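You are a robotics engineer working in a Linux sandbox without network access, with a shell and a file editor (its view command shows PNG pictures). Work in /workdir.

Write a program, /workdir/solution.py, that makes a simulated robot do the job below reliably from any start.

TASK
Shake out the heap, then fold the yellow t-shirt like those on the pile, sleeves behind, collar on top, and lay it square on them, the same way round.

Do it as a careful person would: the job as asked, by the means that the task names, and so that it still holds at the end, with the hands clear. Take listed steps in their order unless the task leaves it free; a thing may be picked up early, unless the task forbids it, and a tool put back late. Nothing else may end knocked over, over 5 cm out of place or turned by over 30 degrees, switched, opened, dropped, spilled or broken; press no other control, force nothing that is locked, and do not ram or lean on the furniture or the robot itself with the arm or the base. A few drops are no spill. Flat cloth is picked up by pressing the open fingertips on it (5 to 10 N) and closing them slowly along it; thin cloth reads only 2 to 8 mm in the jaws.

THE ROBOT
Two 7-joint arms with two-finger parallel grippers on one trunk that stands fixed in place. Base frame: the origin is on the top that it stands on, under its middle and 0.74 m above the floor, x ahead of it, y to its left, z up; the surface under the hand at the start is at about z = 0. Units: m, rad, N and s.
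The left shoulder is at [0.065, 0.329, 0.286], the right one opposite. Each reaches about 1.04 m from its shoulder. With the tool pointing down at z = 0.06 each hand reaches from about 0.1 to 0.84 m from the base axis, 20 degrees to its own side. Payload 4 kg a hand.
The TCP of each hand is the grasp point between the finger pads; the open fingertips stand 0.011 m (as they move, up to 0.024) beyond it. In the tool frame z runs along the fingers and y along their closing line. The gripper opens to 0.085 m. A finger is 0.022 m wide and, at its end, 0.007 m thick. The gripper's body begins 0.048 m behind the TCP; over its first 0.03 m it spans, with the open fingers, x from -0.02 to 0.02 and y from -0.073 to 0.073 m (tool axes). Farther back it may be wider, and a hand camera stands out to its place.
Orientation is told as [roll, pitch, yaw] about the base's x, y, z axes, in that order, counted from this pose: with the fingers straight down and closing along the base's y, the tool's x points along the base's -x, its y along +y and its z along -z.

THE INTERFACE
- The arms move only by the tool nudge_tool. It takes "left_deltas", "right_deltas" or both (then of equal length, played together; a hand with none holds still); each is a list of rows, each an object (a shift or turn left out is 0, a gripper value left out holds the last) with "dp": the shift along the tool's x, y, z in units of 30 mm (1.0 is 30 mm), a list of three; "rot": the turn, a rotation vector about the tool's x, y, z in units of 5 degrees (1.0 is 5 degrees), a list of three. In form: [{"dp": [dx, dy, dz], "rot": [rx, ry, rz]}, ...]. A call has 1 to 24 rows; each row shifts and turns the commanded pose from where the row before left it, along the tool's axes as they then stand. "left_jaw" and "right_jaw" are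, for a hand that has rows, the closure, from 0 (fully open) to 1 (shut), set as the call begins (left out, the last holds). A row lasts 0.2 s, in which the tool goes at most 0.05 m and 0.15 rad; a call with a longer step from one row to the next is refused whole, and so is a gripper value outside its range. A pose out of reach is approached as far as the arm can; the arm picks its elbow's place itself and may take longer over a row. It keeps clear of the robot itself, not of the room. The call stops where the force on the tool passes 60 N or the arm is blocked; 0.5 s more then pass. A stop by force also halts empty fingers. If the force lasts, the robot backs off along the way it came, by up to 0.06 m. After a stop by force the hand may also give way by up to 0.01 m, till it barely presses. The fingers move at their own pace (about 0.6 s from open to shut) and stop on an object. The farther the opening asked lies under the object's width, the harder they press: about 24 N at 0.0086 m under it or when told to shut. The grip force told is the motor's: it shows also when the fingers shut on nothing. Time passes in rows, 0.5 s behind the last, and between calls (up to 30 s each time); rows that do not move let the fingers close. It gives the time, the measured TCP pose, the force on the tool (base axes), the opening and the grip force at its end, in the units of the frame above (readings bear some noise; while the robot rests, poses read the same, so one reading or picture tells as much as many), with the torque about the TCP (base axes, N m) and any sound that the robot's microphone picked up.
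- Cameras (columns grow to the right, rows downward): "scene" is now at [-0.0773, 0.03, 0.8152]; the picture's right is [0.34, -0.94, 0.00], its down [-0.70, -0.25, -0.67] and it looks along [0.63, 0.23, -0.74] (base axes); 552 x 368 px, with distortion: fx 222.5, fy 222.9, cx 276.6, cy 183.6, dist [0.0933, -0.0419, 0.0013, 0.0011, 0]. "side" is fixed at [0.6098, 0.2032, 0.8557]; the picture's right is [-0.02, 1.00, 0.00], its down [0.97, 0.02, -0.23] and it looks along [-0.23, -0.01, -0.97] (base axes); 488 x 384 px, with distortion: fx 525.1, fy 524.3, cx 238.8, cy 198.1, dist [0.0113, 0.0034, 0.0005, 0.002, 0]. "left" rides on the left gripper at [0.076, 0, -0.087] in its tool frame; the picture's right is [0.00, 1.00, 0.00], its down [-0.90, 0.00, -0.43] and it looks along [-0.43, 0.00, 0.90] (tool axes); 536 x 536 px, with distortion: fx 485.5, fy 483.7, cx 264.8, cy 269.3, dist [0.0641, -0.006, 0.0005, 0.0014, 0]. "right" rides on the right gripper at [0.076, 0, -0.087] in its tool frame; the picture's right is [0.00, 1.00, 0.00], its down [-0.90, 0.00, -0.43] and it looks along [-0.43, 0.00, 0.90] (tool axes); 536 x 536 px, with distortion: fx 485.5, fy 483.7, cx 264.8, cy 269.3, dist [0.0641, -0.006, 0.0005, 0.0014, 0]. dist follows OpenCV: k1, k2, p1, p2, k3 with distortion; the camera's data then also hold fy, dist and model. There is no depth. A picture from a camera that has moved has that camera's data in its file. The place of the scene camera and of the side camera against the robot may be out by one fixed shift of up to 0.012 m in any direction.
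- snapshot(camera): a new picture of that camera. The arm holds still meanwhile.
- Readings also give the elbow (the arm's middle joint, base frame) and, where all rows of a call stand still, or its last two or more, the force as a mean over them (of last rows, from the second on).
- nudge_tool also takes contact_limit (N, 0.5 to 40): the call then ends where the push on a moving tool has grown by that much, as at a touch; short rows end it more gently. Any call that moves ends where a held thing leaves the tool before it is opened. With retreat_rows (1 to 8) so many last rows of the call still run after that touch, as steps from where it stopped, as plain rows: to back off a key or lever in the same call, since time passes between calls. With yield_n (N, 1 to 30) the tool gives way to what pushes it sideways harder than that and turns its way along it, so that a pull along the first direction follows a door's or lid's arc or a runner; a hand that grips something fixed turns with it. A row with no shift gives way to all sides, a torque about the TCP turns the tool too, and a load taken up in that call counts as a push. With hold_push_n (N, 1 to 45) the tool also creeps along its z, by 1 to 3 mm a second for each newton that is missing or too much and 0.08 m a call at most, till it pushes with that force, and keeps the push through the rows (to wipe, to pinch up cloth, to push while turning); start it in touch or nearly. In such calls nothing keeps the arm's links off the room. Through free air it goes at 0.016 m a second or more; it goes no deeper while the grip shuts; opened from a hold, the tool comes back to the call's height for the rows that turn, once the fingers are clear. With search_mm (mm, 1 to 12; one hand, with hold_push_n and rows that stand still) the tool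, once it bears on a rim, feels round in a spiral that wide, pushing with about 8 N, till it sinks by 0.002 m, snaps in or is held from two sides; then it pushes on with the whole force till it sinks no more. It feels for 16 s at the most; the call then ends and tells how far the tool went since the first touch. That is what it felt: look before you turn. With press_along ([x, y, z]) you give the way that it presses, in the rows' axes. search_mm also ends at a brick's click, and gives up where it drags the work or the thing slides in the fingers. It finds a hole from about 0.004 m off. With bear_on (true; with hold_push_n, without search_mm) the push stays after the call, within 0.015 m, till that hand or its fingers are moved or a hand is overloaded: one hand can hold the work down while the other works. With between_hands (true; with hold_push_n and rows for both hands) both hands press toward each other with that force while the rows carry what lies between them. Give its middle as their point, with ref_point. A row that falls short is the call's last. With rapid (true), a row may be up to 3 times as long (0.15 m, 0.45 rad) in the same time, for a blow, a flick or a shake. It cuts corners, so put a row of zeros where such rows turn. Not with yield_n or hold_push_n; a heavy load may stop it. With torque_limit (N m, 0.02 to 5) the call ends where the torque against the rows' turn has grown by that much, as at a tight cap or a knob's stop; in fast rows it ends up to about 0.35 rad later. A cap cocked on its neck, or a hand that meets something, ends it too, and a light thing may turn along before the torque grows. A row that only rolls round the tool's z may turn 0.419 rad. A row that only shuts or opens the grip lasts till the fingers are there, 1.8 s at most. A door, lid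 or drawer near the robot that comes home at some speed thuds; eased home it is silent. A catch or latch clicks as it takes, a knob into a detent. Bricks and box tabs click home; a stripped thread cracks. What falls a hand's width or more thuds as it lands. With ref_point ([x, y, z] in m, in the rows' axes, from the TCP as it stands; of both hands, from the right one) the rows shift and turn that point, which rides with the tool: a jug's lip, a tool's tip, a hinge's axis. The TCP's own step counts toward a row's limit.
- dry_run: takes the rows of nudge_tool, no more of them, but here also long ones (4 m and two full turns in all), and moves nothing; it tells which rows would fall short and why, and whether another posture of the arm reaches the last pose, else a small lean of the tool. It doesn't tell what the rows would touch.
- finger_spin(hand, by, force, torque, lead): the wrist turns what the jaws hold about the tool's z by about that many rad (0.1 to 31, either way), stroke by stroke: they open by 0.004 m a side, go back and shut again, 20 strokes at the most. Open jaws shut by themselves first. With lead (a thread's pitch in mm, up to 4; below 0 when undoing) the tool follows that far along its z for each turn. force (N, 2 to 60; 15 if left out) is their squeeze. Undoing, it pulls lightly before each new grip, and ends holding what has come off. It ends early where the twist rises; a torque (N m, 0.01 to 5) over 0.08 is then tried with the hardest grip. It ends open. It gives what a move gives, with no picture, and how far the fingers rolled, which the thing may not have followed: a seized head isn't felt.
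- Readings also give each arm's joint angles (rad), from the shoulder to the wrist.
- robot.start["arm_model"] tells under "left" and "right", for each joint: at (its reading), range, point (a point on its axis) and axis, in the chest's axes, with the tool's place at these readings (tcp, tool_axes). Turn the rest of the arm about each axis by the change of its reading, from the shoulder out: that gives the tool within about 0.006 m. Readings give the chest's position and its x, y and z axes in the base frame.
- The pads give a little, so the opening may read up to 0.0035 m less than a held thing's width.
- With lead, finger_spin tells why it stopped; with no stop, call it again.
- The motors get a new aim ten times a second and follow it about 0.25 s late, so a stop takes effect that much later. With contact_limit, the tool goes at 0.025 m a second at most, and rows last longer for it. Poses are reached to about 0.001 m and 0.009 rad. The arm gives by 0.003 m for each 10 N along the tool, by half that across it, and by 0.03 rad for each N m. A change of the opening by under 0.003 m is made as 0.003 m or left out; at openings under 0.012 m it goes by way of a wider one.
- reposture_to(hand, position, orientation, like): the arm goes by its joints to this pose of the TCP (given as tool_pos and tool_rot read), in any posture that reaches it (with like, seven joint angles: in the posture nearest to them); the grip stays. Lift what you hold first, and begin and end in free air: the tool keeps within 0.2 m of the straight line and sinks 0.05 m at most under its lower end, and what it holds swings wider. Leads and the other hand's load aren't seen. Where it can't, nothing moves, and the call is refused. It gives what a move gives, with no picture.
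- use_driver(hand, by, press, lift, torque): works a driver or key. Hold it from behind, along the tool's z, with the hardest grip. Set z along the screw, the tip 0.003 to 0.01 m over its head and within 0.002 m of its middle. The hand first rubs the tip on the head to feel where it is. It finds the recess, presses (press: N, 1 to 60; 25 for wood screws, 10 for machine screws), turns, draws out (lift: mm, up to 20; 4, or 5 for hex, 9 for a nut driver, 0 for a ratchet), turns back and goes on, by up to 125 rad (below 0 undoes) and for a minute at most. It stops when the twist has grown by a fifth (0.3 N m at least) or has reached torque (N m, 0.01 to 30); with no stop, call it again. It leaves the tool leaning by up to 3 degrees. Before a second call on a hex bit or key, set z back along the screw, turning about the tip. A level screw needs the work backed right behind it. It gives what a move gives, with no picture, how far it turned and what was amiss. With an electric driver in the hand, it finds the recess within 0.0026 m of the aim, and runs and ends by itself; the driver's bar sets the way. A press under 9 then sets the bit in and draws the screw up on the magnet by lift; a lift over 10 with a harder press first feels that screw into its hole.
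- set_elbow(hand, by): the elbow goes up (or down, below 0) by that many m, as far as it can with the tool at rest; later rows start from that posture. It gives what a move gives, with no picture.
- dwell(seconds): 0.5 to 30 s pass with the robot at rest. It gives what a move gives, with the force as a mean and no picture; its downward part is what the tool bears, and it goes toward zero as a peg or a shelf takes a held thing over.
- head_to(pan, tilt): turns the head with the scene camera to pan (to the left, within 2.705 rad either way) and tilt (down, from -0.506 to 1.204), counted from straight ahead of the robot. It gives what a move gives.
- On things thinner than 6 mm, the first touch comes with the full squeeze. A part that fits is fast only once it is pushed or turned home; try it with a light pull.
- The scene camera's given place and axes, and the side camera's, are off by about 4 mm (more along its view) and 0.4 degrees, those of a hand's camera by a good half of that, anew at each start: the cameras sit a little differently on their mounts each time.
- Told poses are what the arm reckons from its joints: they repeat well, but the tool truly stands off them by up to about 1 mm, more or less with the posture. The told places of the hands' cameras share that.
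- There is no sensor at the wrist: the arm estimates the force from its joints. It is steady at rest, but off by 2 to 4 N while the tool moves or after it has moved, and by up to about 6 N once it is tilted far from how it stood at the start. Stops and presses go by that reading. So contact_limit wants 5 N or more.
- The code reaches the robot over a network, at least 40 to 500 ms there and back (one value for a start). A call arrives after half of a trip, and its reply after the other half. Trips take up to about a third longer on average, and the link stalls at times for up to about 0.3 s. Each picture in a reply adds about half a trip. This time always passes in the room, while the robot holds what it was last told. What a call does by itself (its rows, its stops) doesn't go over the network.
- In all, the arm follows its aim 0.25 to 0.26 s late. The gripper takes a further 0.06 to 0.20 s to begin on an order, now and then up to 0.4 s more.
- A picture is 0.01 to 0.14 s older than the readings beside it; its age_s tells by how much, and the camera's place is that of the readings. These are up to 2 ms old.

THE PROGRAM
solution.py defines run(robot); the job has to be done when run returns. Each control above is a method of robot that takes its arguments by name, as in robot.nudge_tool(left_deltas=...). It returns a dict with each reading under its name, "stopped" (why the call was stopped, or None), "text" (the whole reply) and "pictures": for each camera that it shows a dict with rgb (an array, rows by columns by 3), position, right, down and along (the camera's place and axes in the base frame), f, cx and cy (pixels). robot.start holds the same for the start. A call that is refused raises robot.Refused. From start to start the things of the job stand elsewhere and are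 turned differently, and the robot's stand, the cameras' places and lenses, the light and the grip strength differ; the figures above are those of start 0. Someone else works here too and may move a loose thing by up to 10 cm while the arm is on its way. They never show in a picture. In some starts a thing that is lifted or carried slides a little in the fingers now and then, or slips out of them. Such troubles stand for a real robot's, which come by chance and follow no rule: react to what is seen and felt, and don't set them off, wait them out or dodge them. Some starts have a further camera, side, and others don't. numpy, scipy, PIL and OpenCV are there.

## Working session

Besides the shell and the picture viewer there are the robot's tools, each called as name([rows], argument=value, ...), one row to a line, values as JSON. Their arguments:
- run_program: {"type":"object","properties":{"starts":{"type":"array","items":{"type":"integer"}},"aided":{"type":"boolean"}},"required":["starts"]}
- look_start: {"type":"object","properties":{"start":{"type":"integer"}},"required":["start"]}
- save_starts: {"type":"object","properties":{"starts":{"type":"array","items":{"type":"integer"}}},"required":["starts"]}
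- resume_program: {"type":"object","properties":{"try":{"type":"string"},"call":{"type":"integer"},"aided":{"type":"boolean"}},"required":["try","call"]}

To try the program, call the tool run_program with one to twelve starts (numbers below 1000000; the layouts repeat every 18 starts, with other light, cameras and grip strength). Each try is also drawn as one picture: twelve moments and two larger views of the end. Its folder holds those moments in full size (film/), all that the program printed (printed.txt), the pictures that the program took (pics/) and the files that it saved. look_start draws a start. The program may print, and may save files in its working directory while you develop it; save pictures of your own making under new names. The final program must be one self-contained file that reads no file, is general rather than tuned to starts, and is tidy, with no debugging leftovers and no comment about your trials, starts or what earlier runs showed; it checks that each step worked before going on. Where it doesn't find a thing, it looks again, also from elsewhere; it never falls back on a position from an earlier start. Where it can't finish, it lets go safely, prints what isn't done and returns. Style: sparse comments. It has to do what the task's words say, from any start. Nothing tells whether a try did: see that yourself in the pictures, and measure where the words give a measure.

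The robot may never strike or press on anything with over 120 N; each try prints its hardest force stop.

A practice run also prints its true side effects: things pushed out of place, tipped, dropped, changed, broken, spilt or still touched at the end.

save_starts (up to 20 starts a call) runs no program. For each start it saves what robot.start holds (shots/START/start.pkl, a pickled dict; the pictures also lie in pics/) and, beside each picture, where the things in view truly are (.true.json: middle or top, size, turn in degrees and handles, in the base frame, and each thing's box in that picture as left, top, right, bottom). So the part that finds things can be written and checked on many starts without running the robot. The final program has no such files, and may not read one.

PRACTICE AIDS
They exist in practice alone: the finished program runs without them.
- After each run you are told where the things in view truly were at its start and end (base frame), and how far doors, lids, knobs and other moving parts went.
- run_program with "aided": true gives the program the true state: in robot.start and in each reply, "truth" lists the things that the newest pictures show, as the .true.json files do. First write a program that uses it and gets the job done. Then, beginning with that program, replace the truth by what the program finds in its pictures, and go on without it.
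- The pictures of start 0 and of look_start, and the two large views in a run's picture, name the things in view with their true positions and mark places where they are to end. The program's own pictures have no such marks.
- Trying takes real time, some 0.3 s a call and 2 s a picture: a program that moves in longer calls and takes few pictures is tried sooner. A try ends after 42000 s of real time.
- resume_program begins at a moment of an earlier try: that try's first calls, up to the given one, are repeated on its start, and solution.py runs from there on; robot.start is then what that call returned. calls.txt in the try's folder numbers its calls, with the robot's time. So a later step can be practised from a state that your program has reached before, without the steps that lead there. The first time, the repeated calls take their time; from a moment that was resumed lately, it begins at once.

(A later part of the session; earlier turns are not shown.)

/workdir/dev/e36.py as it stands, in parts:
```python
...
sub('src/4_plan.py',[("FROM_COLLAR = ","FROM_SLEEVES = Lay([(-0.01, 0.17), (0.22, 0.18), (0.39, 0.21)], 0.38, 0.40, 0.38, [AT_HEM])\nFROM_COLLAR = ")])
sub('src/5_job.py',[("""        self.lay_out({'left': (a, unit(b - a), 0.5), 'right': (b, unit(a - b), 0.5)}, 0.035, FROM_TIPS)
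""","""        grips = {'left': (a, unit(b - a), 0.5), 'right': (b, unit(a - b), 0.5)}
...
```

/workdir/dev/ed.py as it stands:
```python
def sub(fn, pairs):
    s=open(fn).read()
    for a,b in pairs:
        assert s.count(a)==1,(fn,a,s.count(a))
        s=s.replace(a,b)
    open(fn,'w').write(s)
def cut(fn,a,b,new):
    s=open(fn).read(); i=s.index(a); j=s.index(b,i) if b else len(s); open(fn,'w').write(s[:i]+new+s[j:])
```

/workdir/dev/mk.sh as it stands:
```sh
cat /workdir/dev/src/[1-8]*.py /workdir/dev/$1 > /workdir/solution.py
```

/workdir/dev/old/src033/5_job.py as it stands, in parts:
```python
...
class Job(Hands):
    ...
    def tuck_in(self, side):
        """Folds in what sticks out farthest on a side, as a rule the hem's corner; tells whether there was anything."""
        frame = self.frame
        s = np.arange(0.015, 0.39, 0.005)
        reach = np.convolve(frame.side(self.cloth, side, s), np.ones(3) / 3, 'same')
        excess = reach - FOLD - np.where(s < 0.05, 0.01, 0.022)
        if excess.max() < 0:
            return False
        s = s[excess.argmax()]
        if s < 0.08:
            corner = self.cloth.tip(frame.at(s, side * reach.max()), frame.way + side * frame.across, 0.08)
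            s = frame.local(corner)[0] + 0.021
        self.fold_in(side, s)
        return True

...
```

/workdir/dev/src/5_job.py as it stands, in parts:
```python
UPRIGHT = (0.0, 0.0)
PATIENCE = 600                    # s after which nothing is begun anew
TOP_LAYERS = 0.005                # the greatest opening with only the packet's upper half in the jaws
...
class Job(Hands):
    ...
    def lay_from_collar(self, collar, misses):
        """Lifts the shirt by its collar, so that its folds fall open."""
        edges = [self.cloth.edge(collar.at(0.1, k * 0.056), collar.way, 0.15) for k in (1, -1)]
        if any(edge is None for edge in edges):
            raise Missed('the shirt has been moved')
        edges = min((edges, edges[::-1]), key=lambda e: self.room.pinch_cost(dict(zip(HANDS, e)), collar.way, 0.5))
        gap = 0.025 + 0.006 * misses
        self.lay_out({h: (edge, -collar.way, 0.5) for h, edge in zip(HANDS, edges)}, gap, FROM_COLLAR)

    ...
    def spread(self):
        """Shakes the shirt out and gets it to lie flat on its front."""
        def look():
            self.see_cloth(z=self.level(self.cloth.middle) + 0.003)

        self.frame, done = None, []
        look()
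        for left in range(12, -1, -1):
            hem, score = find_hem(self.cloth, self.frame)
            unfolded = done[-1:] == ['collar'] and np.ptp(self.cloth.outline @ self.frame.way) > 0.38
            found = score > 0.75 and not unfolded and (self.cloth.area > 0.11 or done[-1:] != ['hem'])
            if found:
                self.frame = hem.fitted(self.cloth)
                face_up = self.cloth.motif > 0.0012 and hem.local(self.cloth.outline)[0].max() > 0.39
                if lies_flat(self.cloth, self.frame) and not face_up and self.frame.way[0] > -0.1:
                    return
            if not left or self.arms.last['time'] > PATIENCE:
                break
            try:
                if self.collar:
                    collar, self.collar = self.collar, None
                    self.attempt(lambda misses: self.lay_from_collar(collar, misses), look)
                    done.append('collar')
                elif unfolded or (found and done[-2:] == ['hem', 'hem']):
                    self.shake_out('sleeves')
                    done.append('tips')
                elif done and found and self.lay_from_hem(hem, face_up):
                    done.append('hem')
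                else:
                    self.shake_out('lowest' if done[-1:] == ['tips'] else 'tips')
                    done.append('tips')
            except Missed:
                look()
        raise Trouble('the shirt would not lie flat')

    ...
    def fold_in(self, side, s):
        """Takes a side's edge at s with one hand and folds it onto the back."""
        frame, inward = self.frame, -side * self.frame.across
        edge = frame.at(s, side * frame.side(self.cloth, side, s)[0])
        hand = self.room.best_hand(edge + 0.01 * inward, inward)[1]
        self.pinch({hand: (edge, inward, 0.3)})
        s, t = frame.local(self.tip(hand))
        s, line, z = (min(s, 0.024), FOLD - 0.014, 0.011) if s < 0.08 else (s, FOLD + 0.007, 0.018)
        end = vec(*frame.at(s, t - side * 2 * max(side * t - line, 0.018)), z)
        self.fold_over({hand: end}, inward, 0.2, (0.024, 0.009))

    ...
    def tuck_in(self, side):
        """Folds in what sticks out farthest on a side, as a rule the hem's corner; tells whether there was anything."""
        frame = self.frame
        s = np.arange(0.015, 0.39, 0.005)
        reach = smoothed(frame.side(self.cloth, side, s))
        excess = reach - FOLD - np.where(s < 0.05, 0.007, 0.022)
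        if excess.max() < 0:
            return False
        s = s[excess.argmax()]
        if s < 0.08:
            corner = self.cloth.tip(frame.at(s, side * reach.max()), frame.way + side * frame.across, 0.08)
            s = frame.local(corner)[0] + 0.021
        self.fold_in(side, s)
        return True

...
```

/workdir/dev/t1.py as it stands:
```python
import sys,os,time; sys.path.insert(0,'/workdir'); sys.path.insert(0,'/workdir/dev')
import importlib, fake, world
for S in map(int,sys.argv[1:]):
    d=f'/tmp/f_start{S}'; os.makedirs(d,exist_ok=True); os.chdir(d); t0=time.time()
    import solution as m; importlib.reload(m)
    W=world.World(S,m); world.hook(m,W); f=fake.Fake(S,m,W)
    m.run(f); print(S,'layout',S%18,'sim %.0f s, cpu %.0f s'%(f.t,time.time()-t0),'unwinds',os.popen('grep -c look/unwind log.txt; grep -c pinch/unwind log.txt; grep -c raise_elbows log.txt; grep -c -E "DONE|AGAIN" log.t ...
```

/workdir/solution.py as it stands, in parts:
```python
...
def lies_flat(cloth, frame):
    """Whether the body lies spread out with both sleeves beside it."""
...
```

View /workdir/dev/v/a.png

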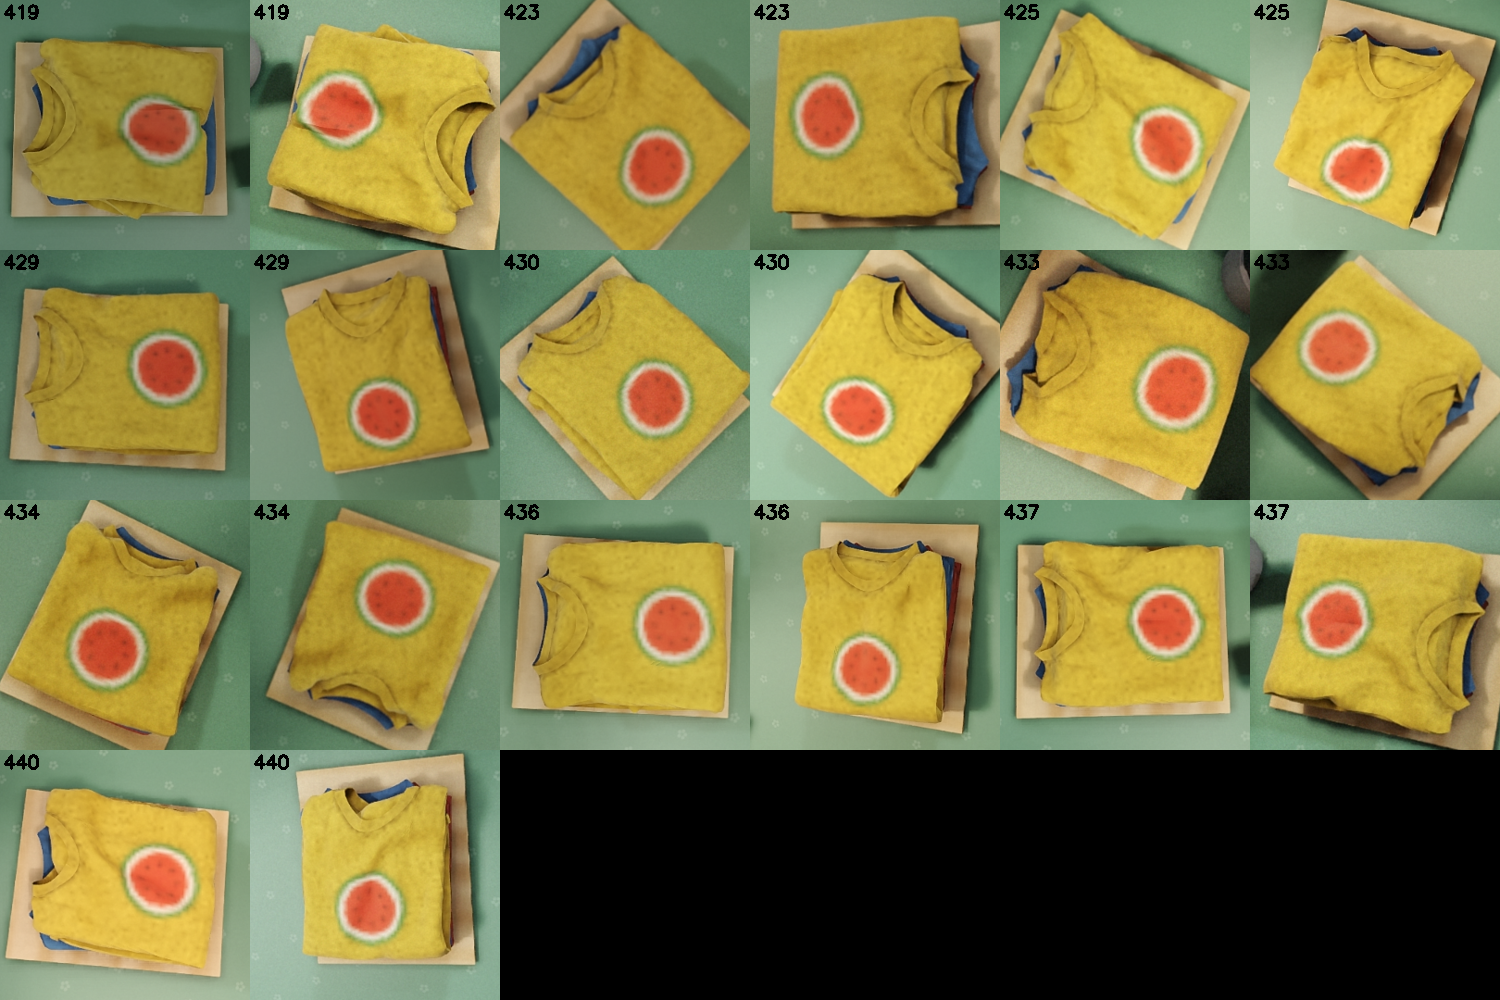

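```bash
cd /workdir/dev; cat > e37.py <<'EOF'
from ed import sub
sub('src/5_job.py',[
("FOLD - 0.014, 0.011","FOLD - 0.008, 0.011"),
("np.where(s < 0.05, 0.007, 0.022)","np.where(s < 0.05, 0.01, 0.022)"),
("gap = 0.025 + 0.006 * misses","gap = 0.031 + 0.006 * misses"),
("PATIENCE = 600 ","PATIENCE = 700 "),
("""            unfolded = done[-1:] == ['collar'] and np.ptp(self.cloth.outline @ self.frame.way) > 0.38
            found = score > 0.75 and not unfolded and (self.cloth.area > 0.11 or done[-1:] != ['hem'])
""","""            last = done[-1] if done else None
            found = score > 0.75 and last != 'collar' and (self.cloth.area > 0.11 or last != 'hem')
            lengthwise = not found and 'collar' in done[-2:] and np.ptp(self.cloth.outline @ self.frame.way) > 0.38
"""),
("elif unfolded or (found","elif lengthwise or (found"),
("'lowest' if done[-1:] == ['tips'] else 'tips'","'lowest' if last == 'tips' else 'tips'"),
("elif done and found and self.lay_from_hem","elif last and found and self.lay_from_hem"),
])
EOF
python3 e37.py; python3 po.py 034 | tail -1 | cut -c1-60; sed -n '/    def spread/,/would not lie flat/p' src/5_job.py; sh mk.sh x5.py; (FAKE=1 timeout 80 python3 t1.py 9 2 > /tmp/a.txt 2>&1 & FAKE=1 timeout 80 python3 t1.py 4 16 > /tmp/b.txt 2>&1; wait); grep -v "^#" /tmp/a.txt /tmp/b.txt | cut -c1-140; cat src/[1-7]*.py > ../solution.py; python3 -m py_compile ../solution.py; awk 'length>120' ../solution.py; grep -c "Logged\|open(" ../solution.py; md5sum ../solution.py; rm -rf old/src035; cp -r src old/src035
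```

```text
2.1868790869309502 6.83959272188226 [np.float64(0.05), np.fl
    def spread(self):
        """Shakes the shirt out and gets it to lie flat on its front."""
        def look():
            self.see_cloth(z=self.level(self.cloth.middle) + 0.003)

        self.frame, done = None, []
        look()
        for left in range(12, -1, -1):
            hem, score = find_hem(self.cloth, self.frame)
            last = done[-1] if done else None
            found = score > 0.75 and last != 'collar' and (self.cloth.area > 0.11 or last != 'hem')
            lengthwise = not found and 'collar' in done[-2:] and np.ptp(self.cloth.outline @ self.frame.way) > 0.38
            if found:
                self.frame = hem.fitted(self.cloth)
                face_up = self.cloth.motif > 0.0012 and hem.local(self.cloth.outline)[0].max() > 0.39
                if lies_flat(self.cloth, self.frame) and not face_up and self.frame.way[0] > -0.1:
                    return
            if not left or self.arms.last['time'] > PATIENCE:
                break
            try:
                if self.collar:
                    collar, self.collar = self.collar, None
                    self.attempt(lambda misses: self.lay_from_collar(collar, misses), look)
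                    done.append('collar')
                elif lengthwise or (found and done[-2:] == ['hem', 'hem']):
                    self.shake_out('sleeves')
                    done.append('tips')
                elif last and found and self.lay_from_hem(hem, face_up):
                    done.append('hem')
                else:
                    self.shake_out('lowest' if last == 'tips' else 'tips')
                    done.append('tips')
            except Missed:
                look()
        raise Trouble('the shirt would not lie flat')
/tmp/a.txt:9 layout 9 sim 363 s, cpu 34 s unwinds ['16', '0', '5', '1'] 
/tmp/a.txt:102 [145.4|20] nudge spread/spread/attempt/attempt/logged/<lambda>/lay_from_collar/lay_out/lay/lay/pinch/pinch 5  WARN clearance 
/tmp/a.txt:103 [146.9|20] nudge spread/spread/attempt/attempt/logged/<lambda>/lay_from_collar/lay_out/lay/lay/pinch/pinch 4  WARN clearance 
/tmp/a.txt:2 layout 2 sim 343 s, cpu 35 s unwinds ['13', '0', '0', '1'] 
/tmp/a.txt:124 [181.1|25] nudge spread/spread/shake_out/shake_out/lay_out/lay/lay/let_go 7  WARN clearance 0.000
/tmp/a.txt:193 [271.7|30] nudge stack/stack/attempt/attempt/logged/carry_packet/pinch_packet/pinch/pinch/travel 9  WARN clearance 0.011
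/tmp/a.txt:196 [273.2|31] nudge stack/stack/attempt/attempt/logged/carry_packet/pinch_packet/pinch/pinch 4  WARN clearance 0.012
/tmp/a.txt:197 [274.9|31] nudge stack/stack/attempt/attempt/logged/carry_packet/pinch_packet/pinch/pinch 5  WARN clearance 0.012
/tmp/a.txt:229 [313.1|34] nudge stack/stack/attempt/attempt/logged/carry_packet/pinch_packet/pinch/pinch/travel 9  WARN clearance 0.011
/tmp/a.txt:232 [314.6|34] nudge stack/stack/attempt/attempt/logged/carry_packet/pinch_packet/pinch/pinch 4  WARN clearance 0.011
/tmp/a.txt:233 [316.3|34] nudge stack/stack/attempt/attempt/logged/carry_packet/pinch_packet/pinch/pinch 5  WARN clearance 0.011
/tmp/a.txt:248 [341.2|35] nudge stack/stack/see_packet/see_packet/see_cloth/see_cloth/look/travel 19  WARN clearance 0.001
/tmp/b.txt:4 layout 4 sim 475 s, cpu 29 s unwinds ['28', '0', '10', '1'] 
/tmp/b.txt:16 layout 16 sim 406 s, cpu 38 s unwinds ['25', '0', '3', '1'] 
/tmp/b.txt:21 [34.0|3] nudge spread/spread/shake_out/shake_out/lay_out/lay/lay/let_go 8  WARN clearance 0.003
/tmp/b.txt:130 [197.7|28] nudge spread/spread/shake_out/shake_out/lay_out/lay/lay 20  WARN left hand out of reach row 5 0.011 0.01
/tmp/b.txt:207 [316.7|33] nudge stack/stack/attempt/attempt/logged/carry_packet/pinch_packet/pinch/pinch/travel 10  WARN clearance -0.002
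/tmp/b.txt:210 [318.2|33] nudge stack/stack/attempt/attempt/logged/carry_packet/pinch_packet/pinch/pinch 4  WARN clearance -0.002
/tmp/b.txt:211 [319.9|33] nudge stack/stack/attempt/attempt/logged/carry_packet/pinch_packet/pinch/pinch 5  WARN clearance -0.006
/tmp/b.txt:212 [321.4|33] nudge stack/stack/attempt/attempt/logged/carry_packet/pinch_packet/pinch/pinch 4  WARN clearance -0.006
/tmp/b.txt:213 [323.5|33] nudge stack/stack/attempt/attempt/logged/carry_packet 7  WARN clearance 0.006
/tmp/b.txt:230 [349.2|35] nudge stack/stack/attempt/attempt/logged/carry_packet/pinch_packet/pinch/pinch 5  WARN clearance 0.008
/tmp/b.txt:231 [350.7|35] nudge stack/stack/attempt/attempt/logged/carry_packet/pinch_packet/pinch/pinch 4  WARN clearance 0.008
/tmp/b.txt:246 [374.5|37] nudge stack/stack/attempt/attempt/logged/carry_packet/pinch_packet/pinch/pinch/travel 16  WARN clearance 0.011
/tmp/b.txt:249 [376.0|37] nudge stack/stack/attempt/attempt/logged/carry_packet/pinch_packet/pinch/pinch 4  WARN clearance 0.011
/tmp/b.txt:250 [377.7|37] nudge stack/stack/attempt/attempt/logged/carry_packet/pinch_packet/pinch/pinch 5  WARN clearance 0.001
/tmp/b.txt:251 [379.2|37] nudge stack/stack/attempt/attempt/logged/carry_packet/pinch_packet/pinch/pinch 4  WARN clearance 0.001
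/tmp/b.txt:252 [381.5|37] nudge stack/stack/attempt/attempt/logged/carry_packet 8  WARN clearance 0.009
0
795e17ca8f594c1d92ca4af82661491a  ../solution.py
```

```bash
cd /workdir/dev; python3 - <<'EOF'
from ed import sub
sub('src/5_job.py',[("if lies_flat(self.cloth, self.frame) and not face_up and self.frame.way[0] > -0.1:","if last != 'tips' and lies_flat(self.cloth, self.frame) and not face_up and self.frame.way[0] > -0.1:")])
EOF
cat src/[1-7]*.py > ../solution.py; python3 -m py_compile ../solution.py; awk 'length>120' ../solution.py; md5sum ../solution.py; rm -rf old/src035; cp -r src old/src035; tail -20 ../solution.py
```

```text
144c26b33cddab38a4d56accb9a6716d  ../solution.py
            raise Trouble('the folded shirt is not smooth all round')


def run(robot):
    job = Job(robot)
    steps = {'found': job.survey, 'shaken out': job.spread, 'folded': job.fold, 'laid neatly on the pile': job.stack}
    for tries_left in range(3, -1, -1):
        undone = list(steps)
        try:
            while undone:
                steps[undone[0]]()
                undone.pop(0)
            break
        except (Trouble, robot.Refused) as trouble:
            job.put_down()
            if not tries_left or job.arms.last['time'] > PATIENCE:
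                print(f"The yellow t-shirt is not {', not '.join(undone)}: {trouble}.")
                break
    with contextlib.suppress(Trouble, robot.Refused):
        job.arms.travel({h: parked(h) for h in HANDS})
```

run_program(starts=[442,443,444,445,446,447,448,449,450,451,452,453])

```text
start 442: the program ran to its end; ended at 231 s after 123 calls; force stops 0; side effects: none; picture: runs/035_start442/film.png
truly, at the start (base frame, m): yellow t-shirt middle [0.595, 0.055, 0.032], its own corners (two of the hem, then the upper outer ends) [[0.517, 0.068, 0.001], [0.589, 0.06, 0.001], [0.622, -0.052, 0.001], [0.558, 0.142, 0.001]], the middle of its top edge [0.672, 0.015, 0.005], 21% lying open; folded blue t-shirt middle [0.337, -0.235, 0.041], turned -72.0 degrees; folded red t-shirt middle [0.341, -0.236, 0.02], turned -73.0 degrees; washing board middle [0.338, -0.237, 0.005], turned -73.0 degrees; purple towel middle [0.598, 0.323, 0.016], its own corners [[0.53, 0.197, 0.001], [0.693, 0.219, 0.012], [0.653, 0.426, 0.001], [0.509, 0.428, 0.001]], 29% lying open
truly, at the end (base frame, m): yellow t-shirt middle [0.326, -0.238, 0.065], its own corners (two of the hem, then the upper outer ends) [[0.4, -0.179, 0.063], [0.405, -0.244, 0.062], [0.365, -0.274, 0.061], [0.334, -0.186, 0.063]], the middle of its top edge [0.422, -0.22, 0.053], 28% lying open; noodle machine crank middle [0.424, 0.844, 0.187], turned to 0.0 degrees (shut 0.0, open 360.0); folded blue t-shirt middle [0.337, -0.235, 0.041], turned -72.0 degrees; folded red t-shirt middle [0.341, -0.236, 0.02], turned -73.0 degrees; washing board middle [0.338, -0.237, 0.005], turned -73.0 degrees; purple towel middle [0.597, 0.323, 0.015], its own corners [[0.51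, 0.187, 0.001], [0.693, 0.219, 0.012], [0.653, 0.426, 0.001], [0.509, 0.428, 0.001]], 29% lying open
truly, parts that move: noodle machine crank turns from 0 (shut) to 360 (open) degrees: 0 at the start, 0 to 0 on the way, 0 at the end

start 443: the program ran to its end; ended at 230 s after 125 calls; force stops 0; side effects: none; picture: runs/035_start443/film.png
truly, at the start (base frame, m): yellow t-shirt middle [0.542, 0.046, 0.032], its own corners (two of the hem, then the upper outer ends) [[0.47, 0.012, 0.001], [0.535, 0.046, 0.001], [0.625, -0.028, 0.001], [0.463, 0.097, 0.001]], the middle of its top edge [0.629, 0.056, 0.005], 20% lying open; folded blue t-shirt middle [0.333, -0.255, 0.041], turned -88.0 degrees; folded red t-shirt middle [0.337, -0.258, 0.02], turned -89.0 degrees; washing board middle [0.333, -0.257, 0.005], turned -88.0 degrees; purple towel middle [0.598, 0.324, 0.016], its own corners [[0.53, 0.197, 0.001], [0.693, 0.219, 0.012], [0.653, 0.426, 0.001], [0.509, 0.428, 0.001]], 29% lying open
truly, at the end (base frame, m): yellow t-shirt middle [0.319, -0.251, 0.065], its own corners (two of the hem, then the upper outer ends) [[0.412, -0.223, 0.072], [0.366, -0.29, 0.069], [0.321, -0.305, 0.064], [0.316, -0.204, 0.061]], the middle of its top edge [0.423, -0.261, 0.053], 25% lying open; folded blue t-shirt middle [0.333, -0.255, 0.041], turned -88.0 degrees; noodle machine crank middle [0.424, 0.844, 0.187], turned to 0.0 degrees (shut 0.0, open 360.0); folded red t-shirt middle [0.337, -0.258, 0.02], turned -89.0 degrees; washing board middle [0.333, -0.257, 0.005], turned -88.0 degrees; purple towel middle [0.597, 0.323, 0.016], its own corners [[0.501, 0.188, 0.001], [0.693, 0.219, 0.011], [0.653, 0.426, 0.001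], [0.509, 0.428, 0.001]], 30% lying open
truly, parts that move: noodle machine crank turns from 0 (shut) to 360 (open) degrees: 0 at the start, 0 to 0 on the way, 0 at the end

start 444: the program ran to its end; ended at 235 s after 124 calls; force stops 0; side effects: none; picture: runs/035_start444/film.png
truly, at the start (base frame, m): yellow t-shirt middle [0.619, 0.149, 0.032], its own corners (two of the hem, then the upper outer ends) [[0.54, 0.148, 0.001], [0.613, 0.153, 0.001], [0.664, 0.048, 0.001], [0.568, 0.229, 0.001]], the middle of its top edge [0.702, 0.122, 0.005], 21% lying open; folded blue t-shirt middle [0.325, -0.081, 0.041], turned -109.0 degrees; folded red t-shirt middle [0.324, -0.085, 0.02], turned -111.0 degrees; washing board middle [0.325, -0.083, 0.005], turned -110.0 degrees; purple towel middle [0.598, 0.423, 0.016], its own corners [[0.53, 0.297, 0.001], [0.693, 0.319, 0.012], [0.653, 0.526, 0.001], [0.509, 0.528, 0.001]], 29% lying open
truly, at the end (base frame, m): yellow t-shirt middle [0.313, -0.072, 0.066], its own corners (two of the hem, then the upper outer ends) [[0.419, -0.076, 0.062], [0.334, -0.145, 0.062], [0.285, -0.116, 0.068], [0.339, -0.028, 0.06]], the middle of its top edge [0.393, -0.13, 0.056], 25% lying open; purple towel middle [0.598, 0.421, 0.015], its own corners [[0.535, 0.266, 0.001], [0.697, 0.32, 0.011], [0.653, 0.526, 0.001], [0.508, 0.529, 0.001]], 31% lying open

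start 445: the program ran to its end; ended at 230 s after 124 calls; force stops 0; side effects: none; picture: runs/035_start445/film.png
truly, at the start (base frame, m): yellow t-shirt middle [0.584, 0.171, 0.032], its own corners (two of the hem, then the upper outer ends) [[0.505, 0.177, 0.001], [0.578, 0.175, 0.001], [0.62, 0.066, 0.001], [0.54, 0.254, 0.001]], the middle of its top edge [0.664, 0.137, 0.005], 21% lying open; folded blue t-shirt middle [0.357, -0.164, 0.041], turned -59.0 degrees; folded red t-shirt middle [0.36, -0.172, 0.02], turned -61.0 degrees; washing board middle [0.358, -0.167, 0.005], turned -60.0 degrees
truly, at the end (base frame, m): yellow t-shirt middle [0.341, -0.164, 0.065], its own corners (two of the hem, then the upper outer ends) [[0.393, -0.097, 0.06], [0.422, -0.173, 0.071], [0.362, -0.146, 0.057], [0.305, -0.089, 0.063]], the middle of its top edge [0.414, -0.127, 0.06], 27% lying open; purple towel middle [0.598, 0.423, 0.016], its own corners [[0.534, 0.3, 0.001], [0.693, 0.319, 0.012], [0.653, 0.526, 0.001], [0.509, 0.528, 0.001]], 29% lying open; folded blue t-shirt middle [0.357, -0.164, 0.041], turned -59.0 degrees; folded red t-shirt middle [0.36, -0.172, 0.02], turned -61.0 degrees; washing board middle [0.358, -0.167, 0.005], turned -60.0 degrees

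start 446: the program ran to its end; ended at 241 s after 126 calls; force stops 0; side effects: none; picture: runs/035_start446/film.png
truly, at the start (base frame, m): yellow t-shirt middle [0.479, 0.248, 0.032], its own corners (two of the hem, then the upper outer ends) [[0.402, 0.228, 0.001], [0.472, 0.25, 0.001], [0.546, 0.16, 0.001], [0.411, 0.313, 0.001]], the middle of its top edge [0.566, 0.241, 0.005], 20% lying open; purple towel middle [0.498, 0.523, 0.016], its own corners [[0.43, 0.397, 0.001], [0.593, 0.419, 0.012], [0.553, 0.626, 0.001], [0.409, 0.628, 0.001]], 29% lying open; folded blue t-shirt middle [0.223, -0.025, 0.041], turned -87.0 degrees; folded red t-shirt middle [0.228, -0.027, 0.02], turned -88.0 degrees; washing board middle [0.224, -0.027, 0.005], turned -87.0 degrees
truly, at the end (base frame, m): yellow t-shirt middle [0.219, -0.029, 0.066], its own corners (two of the hem, then the upper outer ends) [[0.299, 0.014, 0.067], [0.301, -0.058, 0.06], [0.226, -0.068, 0.067], [0.239, 0.03, 0.061]], the middle of its top edge [0.319, -0.029, 0.053], 26% lying open; purple towel middle [0.498, 0.523, 0.016], its own corners [[0.431, 0.402, 0.001], [0.593, 0.419, 0.012], [0.553, 0.626, 0.001], [0.409, 0.628, 0.001]], 29% lying open

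start 447: the program ran to its end; ended at 233 s after 120 calls; force stops 0; side effects: none; picture: runs/035_start447/film.png
truly, at the start (base frame, m): yellow t-shirt middle [0.576, 0.07, 0.032], its own corners (two of the hem, then the upper outer ends) [[0.498, 0.061, 0.001], [0.569, 0.073, 0.001], [0.631, -0.025, 0.001], [0.517, 0.144, 0.001]], the middle of its top edge [0.662, 0.052, 0.005], 21% lying open; folded blue t-shirt middle [0.37, -0.275, 0.041], turned -65.0 degrees; folded red t-shirt middle [0.373, -0.282, 0.02], turned -66.0 degrees; washing board middle [0.371, -0.277, 0.005], turned -66.0 degrees
truly, at the end (base frame, m): yellow t-shirt middle [0.364, -0.277, 0.064], its own corners (two of the hem, then the upper outer ends) [[0.421, -0.208, 0.062], [0.46, -0.283, 0.062], [0.388, -0.307, 0.062], [0.366, -0.231, 0.067]], the middle of its top edge [0.467, -0.25, 0.053], 29% lying open; folded blue t-shirt middle [0.37, -0.275, 0.041], turned -65.0 degrees; folded red t-shirt middle [0.373, -0.282, 0.02], turned -66.0 degrees; noodle machine crank middle [0.424, 0.844, 0.187], turned to 0.0 degrees (shut 0.0, open 360.0); washing board middle [0.371, -0.277, 0.005], turned -66.0 degrees; purple towel middle [0.598, 0.323, 0.016], its own corners [[0.526, 0.194, 0.001], [0.693, 0.219, 0.012], [0.653, 0.426, 0.001], [0.509, 0.428, 0.001]], 29% lying open
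truly, parts that move: noodle machine crank turns from 0 (shut) to 360 (open) degrees: 0 at the start, 0 to 0 on the way, 0 at the end

start 448: the program ran to its end; ended at 291 s after 134 calls; force stops 0; side effects: none; picture: runs/035_start448/film.png
truly, at the start (base frame, m): yellow t-shirt middle [0.616, -0.087, 0.032], its own corners (two of the hem, then the upper outer ends) [[0.537, -0.095, 0.001], [0.609, -0.083, 0.001], [0.669, -0.183, 0.001], [0.557, -0.012, 0.001]], the middle of its top edge [0.7, -0.106, 0.005], 20% lying open; folded blue t-shirt middle [0.362, -0.233, 0.041], turned -109.0 degrees; folded red t-shirt middle [0.361, -0.238, 0.02], turned -110.0 degrees; washing board middle [0.362, -0.235, 0.005], turned -109.0 degrees; purple towel middle [0.598, 0.274, 0.016], its own corners [[0.53, 0.147, 0.001], [0.693, 0.169, 0.012], [0.653, 0.376, 0.001], [0.509, 0.378, 0.001]], 29% lying open
truly, at the end (base frame, m): yellow t-shirt middle [0.345, -0.222, 0.065], its own corners (two of the hem, then the upper outer ends) [[0.434, -0.209, 0.06], [0.343, -0.333, 0.062], [0.315, -0.315, 0.075], [0.384, -0.13, 0.064]], the middle of its top edge [0.43, -0.246, 0.066], 27% lying open; noodle machine crank middle [0.424, 0.794, 0.187], turned to 0.0 degrees (shut 0.0, open 360.0); folded blue t-shirt middle [0.362, -0.233, 0.041], turned -109.0 degrees; folded red t-shirt middle [0.361, -0.238, 0.02], turned -110.0 degrees; washing board middle [0.362, -0.235, 0.005], turned -109.0 degrees; purple towel middle [0.597, 0.273, 0.015], its own corners [[0.5, 0.128, 0.001], [0.693, 0.169, 0.012], [0.653, 0.376, 0.001], [0.509, 0.378, 0.001]], 30% lying open
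truly, parts that move: noodle machine crank turns from 0 (shut) to 360 (open) degrees: 0 at the start, 0 to 0 on the way, 0 at the end

start 449: the program ran to its end; ended at 314 s after 130 calls; force stops 0; side effects: none; picture: runs/035_start449/film.png
truly, at the start (base frame, m): yellow t-shirt middle [0.545, -0.063, 0.032], its own corners (two of the hem, then the upper outer ends) [[0.468, -0.081, 0.001], [0.538, -0.061, 0.001], [0.61, -0.153, 0.001], [0.479, 0.004, 0.001]], the middle of its top edge [0.632, -0.073, 0.005], 20% lying open; folded blue t-shirt middle [0.363, -0.31, 0.041], turned -112.0 degrees; folded red t-shirt middle [0.361, -0.312, 0.02], turned -113.0 degrees; washing board middle [0.362, -0.312, 0.005], turned -113.0 degrees; purple towel middle [0.598, 0.223, 0.016], its own corners [[0.53, 0.097, 0.001], [0.693, 0.119, 0.012], [0.653, 0.326, 0.001], [0.509, 0.328, 0.001]], 29% lying open
truly, at the end (base frame, m): yellow t-shirt middle [0.35, -0.309, 0.065], its own corners (two of the hem, then the upper outer ends) [[0.437, -0.29, 0.071], [0.412, -0.355, 0.069], [0.37, -0.342, 0.06], [0.372, -0.257, 0.067]], the middle of its top edge [0.431, -0.352, 0.055], 27% lying open; folded blue t-shirt middle [0.363, -0.31, 0.041], turned -112.0 degrees; folded red t-shirt middle [0.361, -0.312, 0.02], turned -113.0 degrees; washing board middle [0.362, -0.312, 0.005], turned -113.0 degrees
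truly, parts that move: noodle machine crank turns from 0 (shut) to 360 (open) degrees: 0 at the start, 0 to 0 on the way, 0 at the end

start 450: the program ran to its end; ended at 241 s after 125 calls; force stops 0; side effects: none; picture: runs/035_start450/film.png
truly, at the start (base frame, m): yellow t-shirt middle [0.596, 0.236, 0.032], its own corners (two of the hem, then the upper outer ends) [[0.518, 0.221, 0.001], [0.588, 0.239, 0.001], [0.659, 0.146, 0.001], [0.53, 0.305, 0.001]], the middle of its top edge [0.682, 0.226, 0.005], 21% lying open; folded blue t-shirt middle [0.349, -0.026, 0.041], turned -63.0 degrees; folded red t-shirt middle [0.352, -0.033, 0.02], turned -65.0 degrees; washing board middle [0.351, -0.028, 0.005], turned -64.0 degrees; purple towel middle [0.598, 0.523, 0.016], its own corners [[0.53, 0.397, 0.001], [0.693, 0.419, 0.012], [0.653, 0.626, 0.001], [0.509, 0.628, 0.001]], 29% lying open
truly, at the end (base frame, m): yellow t-shirt middle [0.344, -0.026, 0.065], its own corners (two of the hem, then the upper outer ends) [[0.396, 0.037, 0.072], [0.421, -0.016, 0.068], [0.379, -0.073, 0.064], [0.338, 0.009, 0.069]], the middle of its top edge [0.441, 0.023, 0.053], 27% lying open; purple towel middle [0.598, 0.523, 0.016], its own corners [[0.543, 0.387, 0.001], [0.693, 0.419, 0.012], [0.653, 0.626, 0.001], [0.509, 0.628, 0.001]], 29% lying open

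start 451: the program ran to its end; ended at 242 s after 126 calls; force stops 0; side effects: none; picture: runs/035_start451/film.png
truly, at the start (base frame, m): yellow t-shirt middle [0.505, 0.145, 0.032], its own corners (two of the hem, then the upper outer ends) [[0.46, 0.21, 0.001], [0.505, 0.152, 0.001], [0.447, 0.051, 0.001], [0.542, 0.232, 0.001]], the middle of its top edge [0.53, 0.061, 0.005], 20% lying open; purple towel middle [0.722, 0.301, 0.016], its own corners [[0.585, 0.259, 0.001], [0.716, 0.16, 0.012], [0.833, 0.335, 0.001], [0.733, 0.438, 0.001]], 29% lying open; folded blue t-shirt middle [0.195, 0.133, 0.041], turned -115.0 degrees; folded red t-shirt middle [0.195, 0.128, 0.02], turned -116.0 degrees
truly, at the end (base frame, m): yellow t-shirt middle [0.184, 0.135, 0.066], its own corners (two of the hem, then the upper outer ends) [[0.276, 0.129, 0.07], [0.248, 0.087, 0.069], [0.158, 0.074, 0.066], [0.242, 0.193, 0.061]], the middle of its top edge [0.272, 0.102, 0.054], 26% lying open
truly, parts that move: noodle machine crank turns from 0 (shut) to 360 (open) degrees: 0 at the start, 0 to 0 on the way, 0 at the end

start 452: the program ran to its end; ended at 846 s after 392 calls; force stops 0; side effects: none; picture: runs/035_start452/film.png
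truly, at the start (base frame, m): yellow t-shirt middle [0.588, -0.22, 0.032], its own corners (two of the hem, then the upper outer ends) [[0.577, -0.142, 0.001], [0.591, -0.213, 0.001], [0.495, -0.279, 0.001], [0.66, -0.158, 0.001]], the middle of its top edge [0.574, -0.306, 0.005], 21% lying open; folded blue t-shirt middle [0.296, -0.019, 0.041], turned 156.0 degrees; folded red t-shirt middle [0.295, -0.017, 0.02], turned 154.0 degrees; washing board middle [0.293, -0.019, 0.005], turned 155.0 degrees
truly, at the end (base frame, m): yellow t-shirt middle [0.285, -0.001, 0.066], its own corners (two of the hem, then the upper outer ends) [[0.309, -0.093, 0.058], [0.236, -0.06, 0.07], [0.206, 0.044, 0.06], [0.324, -0.007, 0.057]], the middle of its top edge [0.27, -0.09, 0.063], 28% lying open
The yellow t-shirt is not laid neatly on the pile: the folded shirt is not like those on the pile.

start 453: the program ran to its end; ended at 107 s after 79 calls; force stops 0; side effects: ws tee on the floor; picture: runs/035_start453/film.png
truly, at the start (base frame, m): yellow t-shirt middle [0.502, 0.165, 0.032], its own corners (two of the hem, then the upper outer ends) [[0.423, 0.171, 0.001], [0.496, 0.169, 0.001], [0.538, 0.06, 0.001], [0.459, 0.249, 0.001]], the middle of its top edge [0.582, 0.13, 0.005], 20% lying open; purple towel middle [0.498, 0.423, 0.016], its own corners [[0.43, 0.297, 0.001], [0.593, 0.319, 0.012], [0.553, 0.526, 0.001], [0.409, 0.528, 0.001]], 29% lying open; folded blue t-shirt middle [0.254, -0.148, 0.041], turned -88.0 degrees; folded red t-shirt middle [0.257, -0.152, 0.02], turned -90.0 degrees; washing board middle [0.254, -0.15, 0.005], turned -89.0 degrees
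truly, at the end (base frame, m): yellow t-shirt middle [0.707, -0.015, -0.722], its own corners (two of the hem, then the upper outer ends) [[0.81, 0.023, -0.737], [0.653, 0.005, -0.703], [0.795, -0.193, -0.739], [0.622, 0.074, -0.669]], the middle of its top edge [0.646, -0.112, -0.727], 32% lying open; purple towel middle [0.498, 0.423, 0.016], its own corners [[0.43, 0.297, 0.001], [0.593, 0.319, 0.012], [0.553, 0.526, 0.001], [0.409, 0.528, 0.001]], 29% lying open
truly, parts that move: noodle machine crank turns from 0 (shut) to 360 (open) degrees: 0 at the start, 0 to 0 on the way, 0 at the end
The yellow t-shirt is not found, not shaken out, not folded, not laid neatly on the pile: the yellow t-shirt is not in sight.
```

```bash
cd /workdir/dev; PX=250 python3 fe.py 035 442 443 444 445 446 447 448 449 450 451 | cut -c1-200; cut -c1-60 ../runs/035_start453/calls.txt | sed -n 1,45p | tr '\n' ';'
```

```text
442 size 215 x 192 (pile seen 216 x 187) fill 0.94 turn -4.0 crease 0.0 corners vs seen pile [[2, -6], [-13, 11], [11, -5], [-3, 10]] worst vs true 18
443 size 217 x 186 (pile seen 222 x 184) fill 0.89 turn -3.4 crease 0.0 corners vs seen pile [[-6, 3], [-11, -1], [6, -6], [1, 9]] worst vs true 20
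444 size 212 x 192 (pile seen 219 x 187) fill 0.90 turn -8.6 crease 0.0 corners vs seen pile [[3, -11], [-24, 14], [15, -16], [-13, 20]] worst vs true 31
445 size 214 x 191 (pile seen 223 x 184) fill 0.89 turn +1.9 crease 0.4 corners vs seen pile [[-13, 12], [-7, -4], [-2, 2], [4, 6]] worst vs true 18
446 size 223 x 185 (pile seen 222 x 184) fill 0.91 turn +1.6 crease 2.5 corners vs seen pile [[2, -1], [6, 2], [-5, 6], [-2, -6]] worst vs true 12
447 size 222 x 195 (pile seen 215 x 186) fill 0.93 turn -2.1 crease 0.0 corners vs seen pile [[11, -1], [2, 10], [4, 0], [-5, 9]] worst vs true 12
448 size 210 x 204 (pile seen 217 x 185) fill 0.89 turn -1.7 crease 2.4 corners vs seen pile [[-14, 8], [-22, 11], [15, 3], [7, 16]] worst vs true 29
449 size 208 x 200 (pile seen 222 x 189) fill 0.92 turn -2.7 crease 2.8 corners vs seen pile [[-14, -8], [-22, 18], [7, 10], [-1, 0]] worst vs true 26
450 size 219 x 189 (pile seen 217 x 184) fill 0.91 turn +0.2 crease 0.0 corners vs seen pile [[5, 5], [7, 0], [-5, 2], [-3, 3]] worst vs true 8
451 size 213 x 194 (pile seen 221 x 186) fill 0.90 turn +3.1 crease 1.2 corners vs seen pile [[-15, 3], [-8, 5], [0, 12], [7, -4]] worst vs true 22
1 3.9 s nudge_tool;2 4.0 s snapshot;3 4.3 s snapshot;4 4.5 s snapshot;5 7.3 s nudge_tool;6 7.4 s snapshot;7 7.5 s snapshot;8 10.6 s nudge_tool;9 10.7 s snapshot;10 10.9 s snapshot;11 12.6 s nudge_tool;12 14.2 s nudge_tool;13 20.4 s nudge_tool;14 21.6 s nudge_tool;15 24.1 s nudge_tool;16 29.9 s nudge_tool;17 32.4 s nudge_tool;18 33.3 s set_elbow;19 36.2 s nudge_tool;20 40.9 s nudge_tool;21 43.0 s nudge_tool;22 47.3 s nudge_tool;23 52.3 s reposture_to;24 55.1 s reposture_to;25 55.2 s snapshot;26 55.4 s snapshot;27 57.9 s nudge_tool;28 58.0 s snapshot;29 58.1 s snapshot;30 58.3 s snapshot;31 60.6 s nudge_tool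;32 60.7 s snapshot;33 60.8 s snapshot;34 61.0 s snapshot;35 64.0 s nudge_tool;36 64.1 s snapshot;37 64.2 s snapshot;38 64.4 s snapshot;39 66.8 s nudge_tool;40 66.9 s snapshot;41 67.0 s snapshot;42 67.2 s snapshot;43 69.5 s nudge_tool;44 69.6 s snapshot;45 69.7 s snapshot;
```

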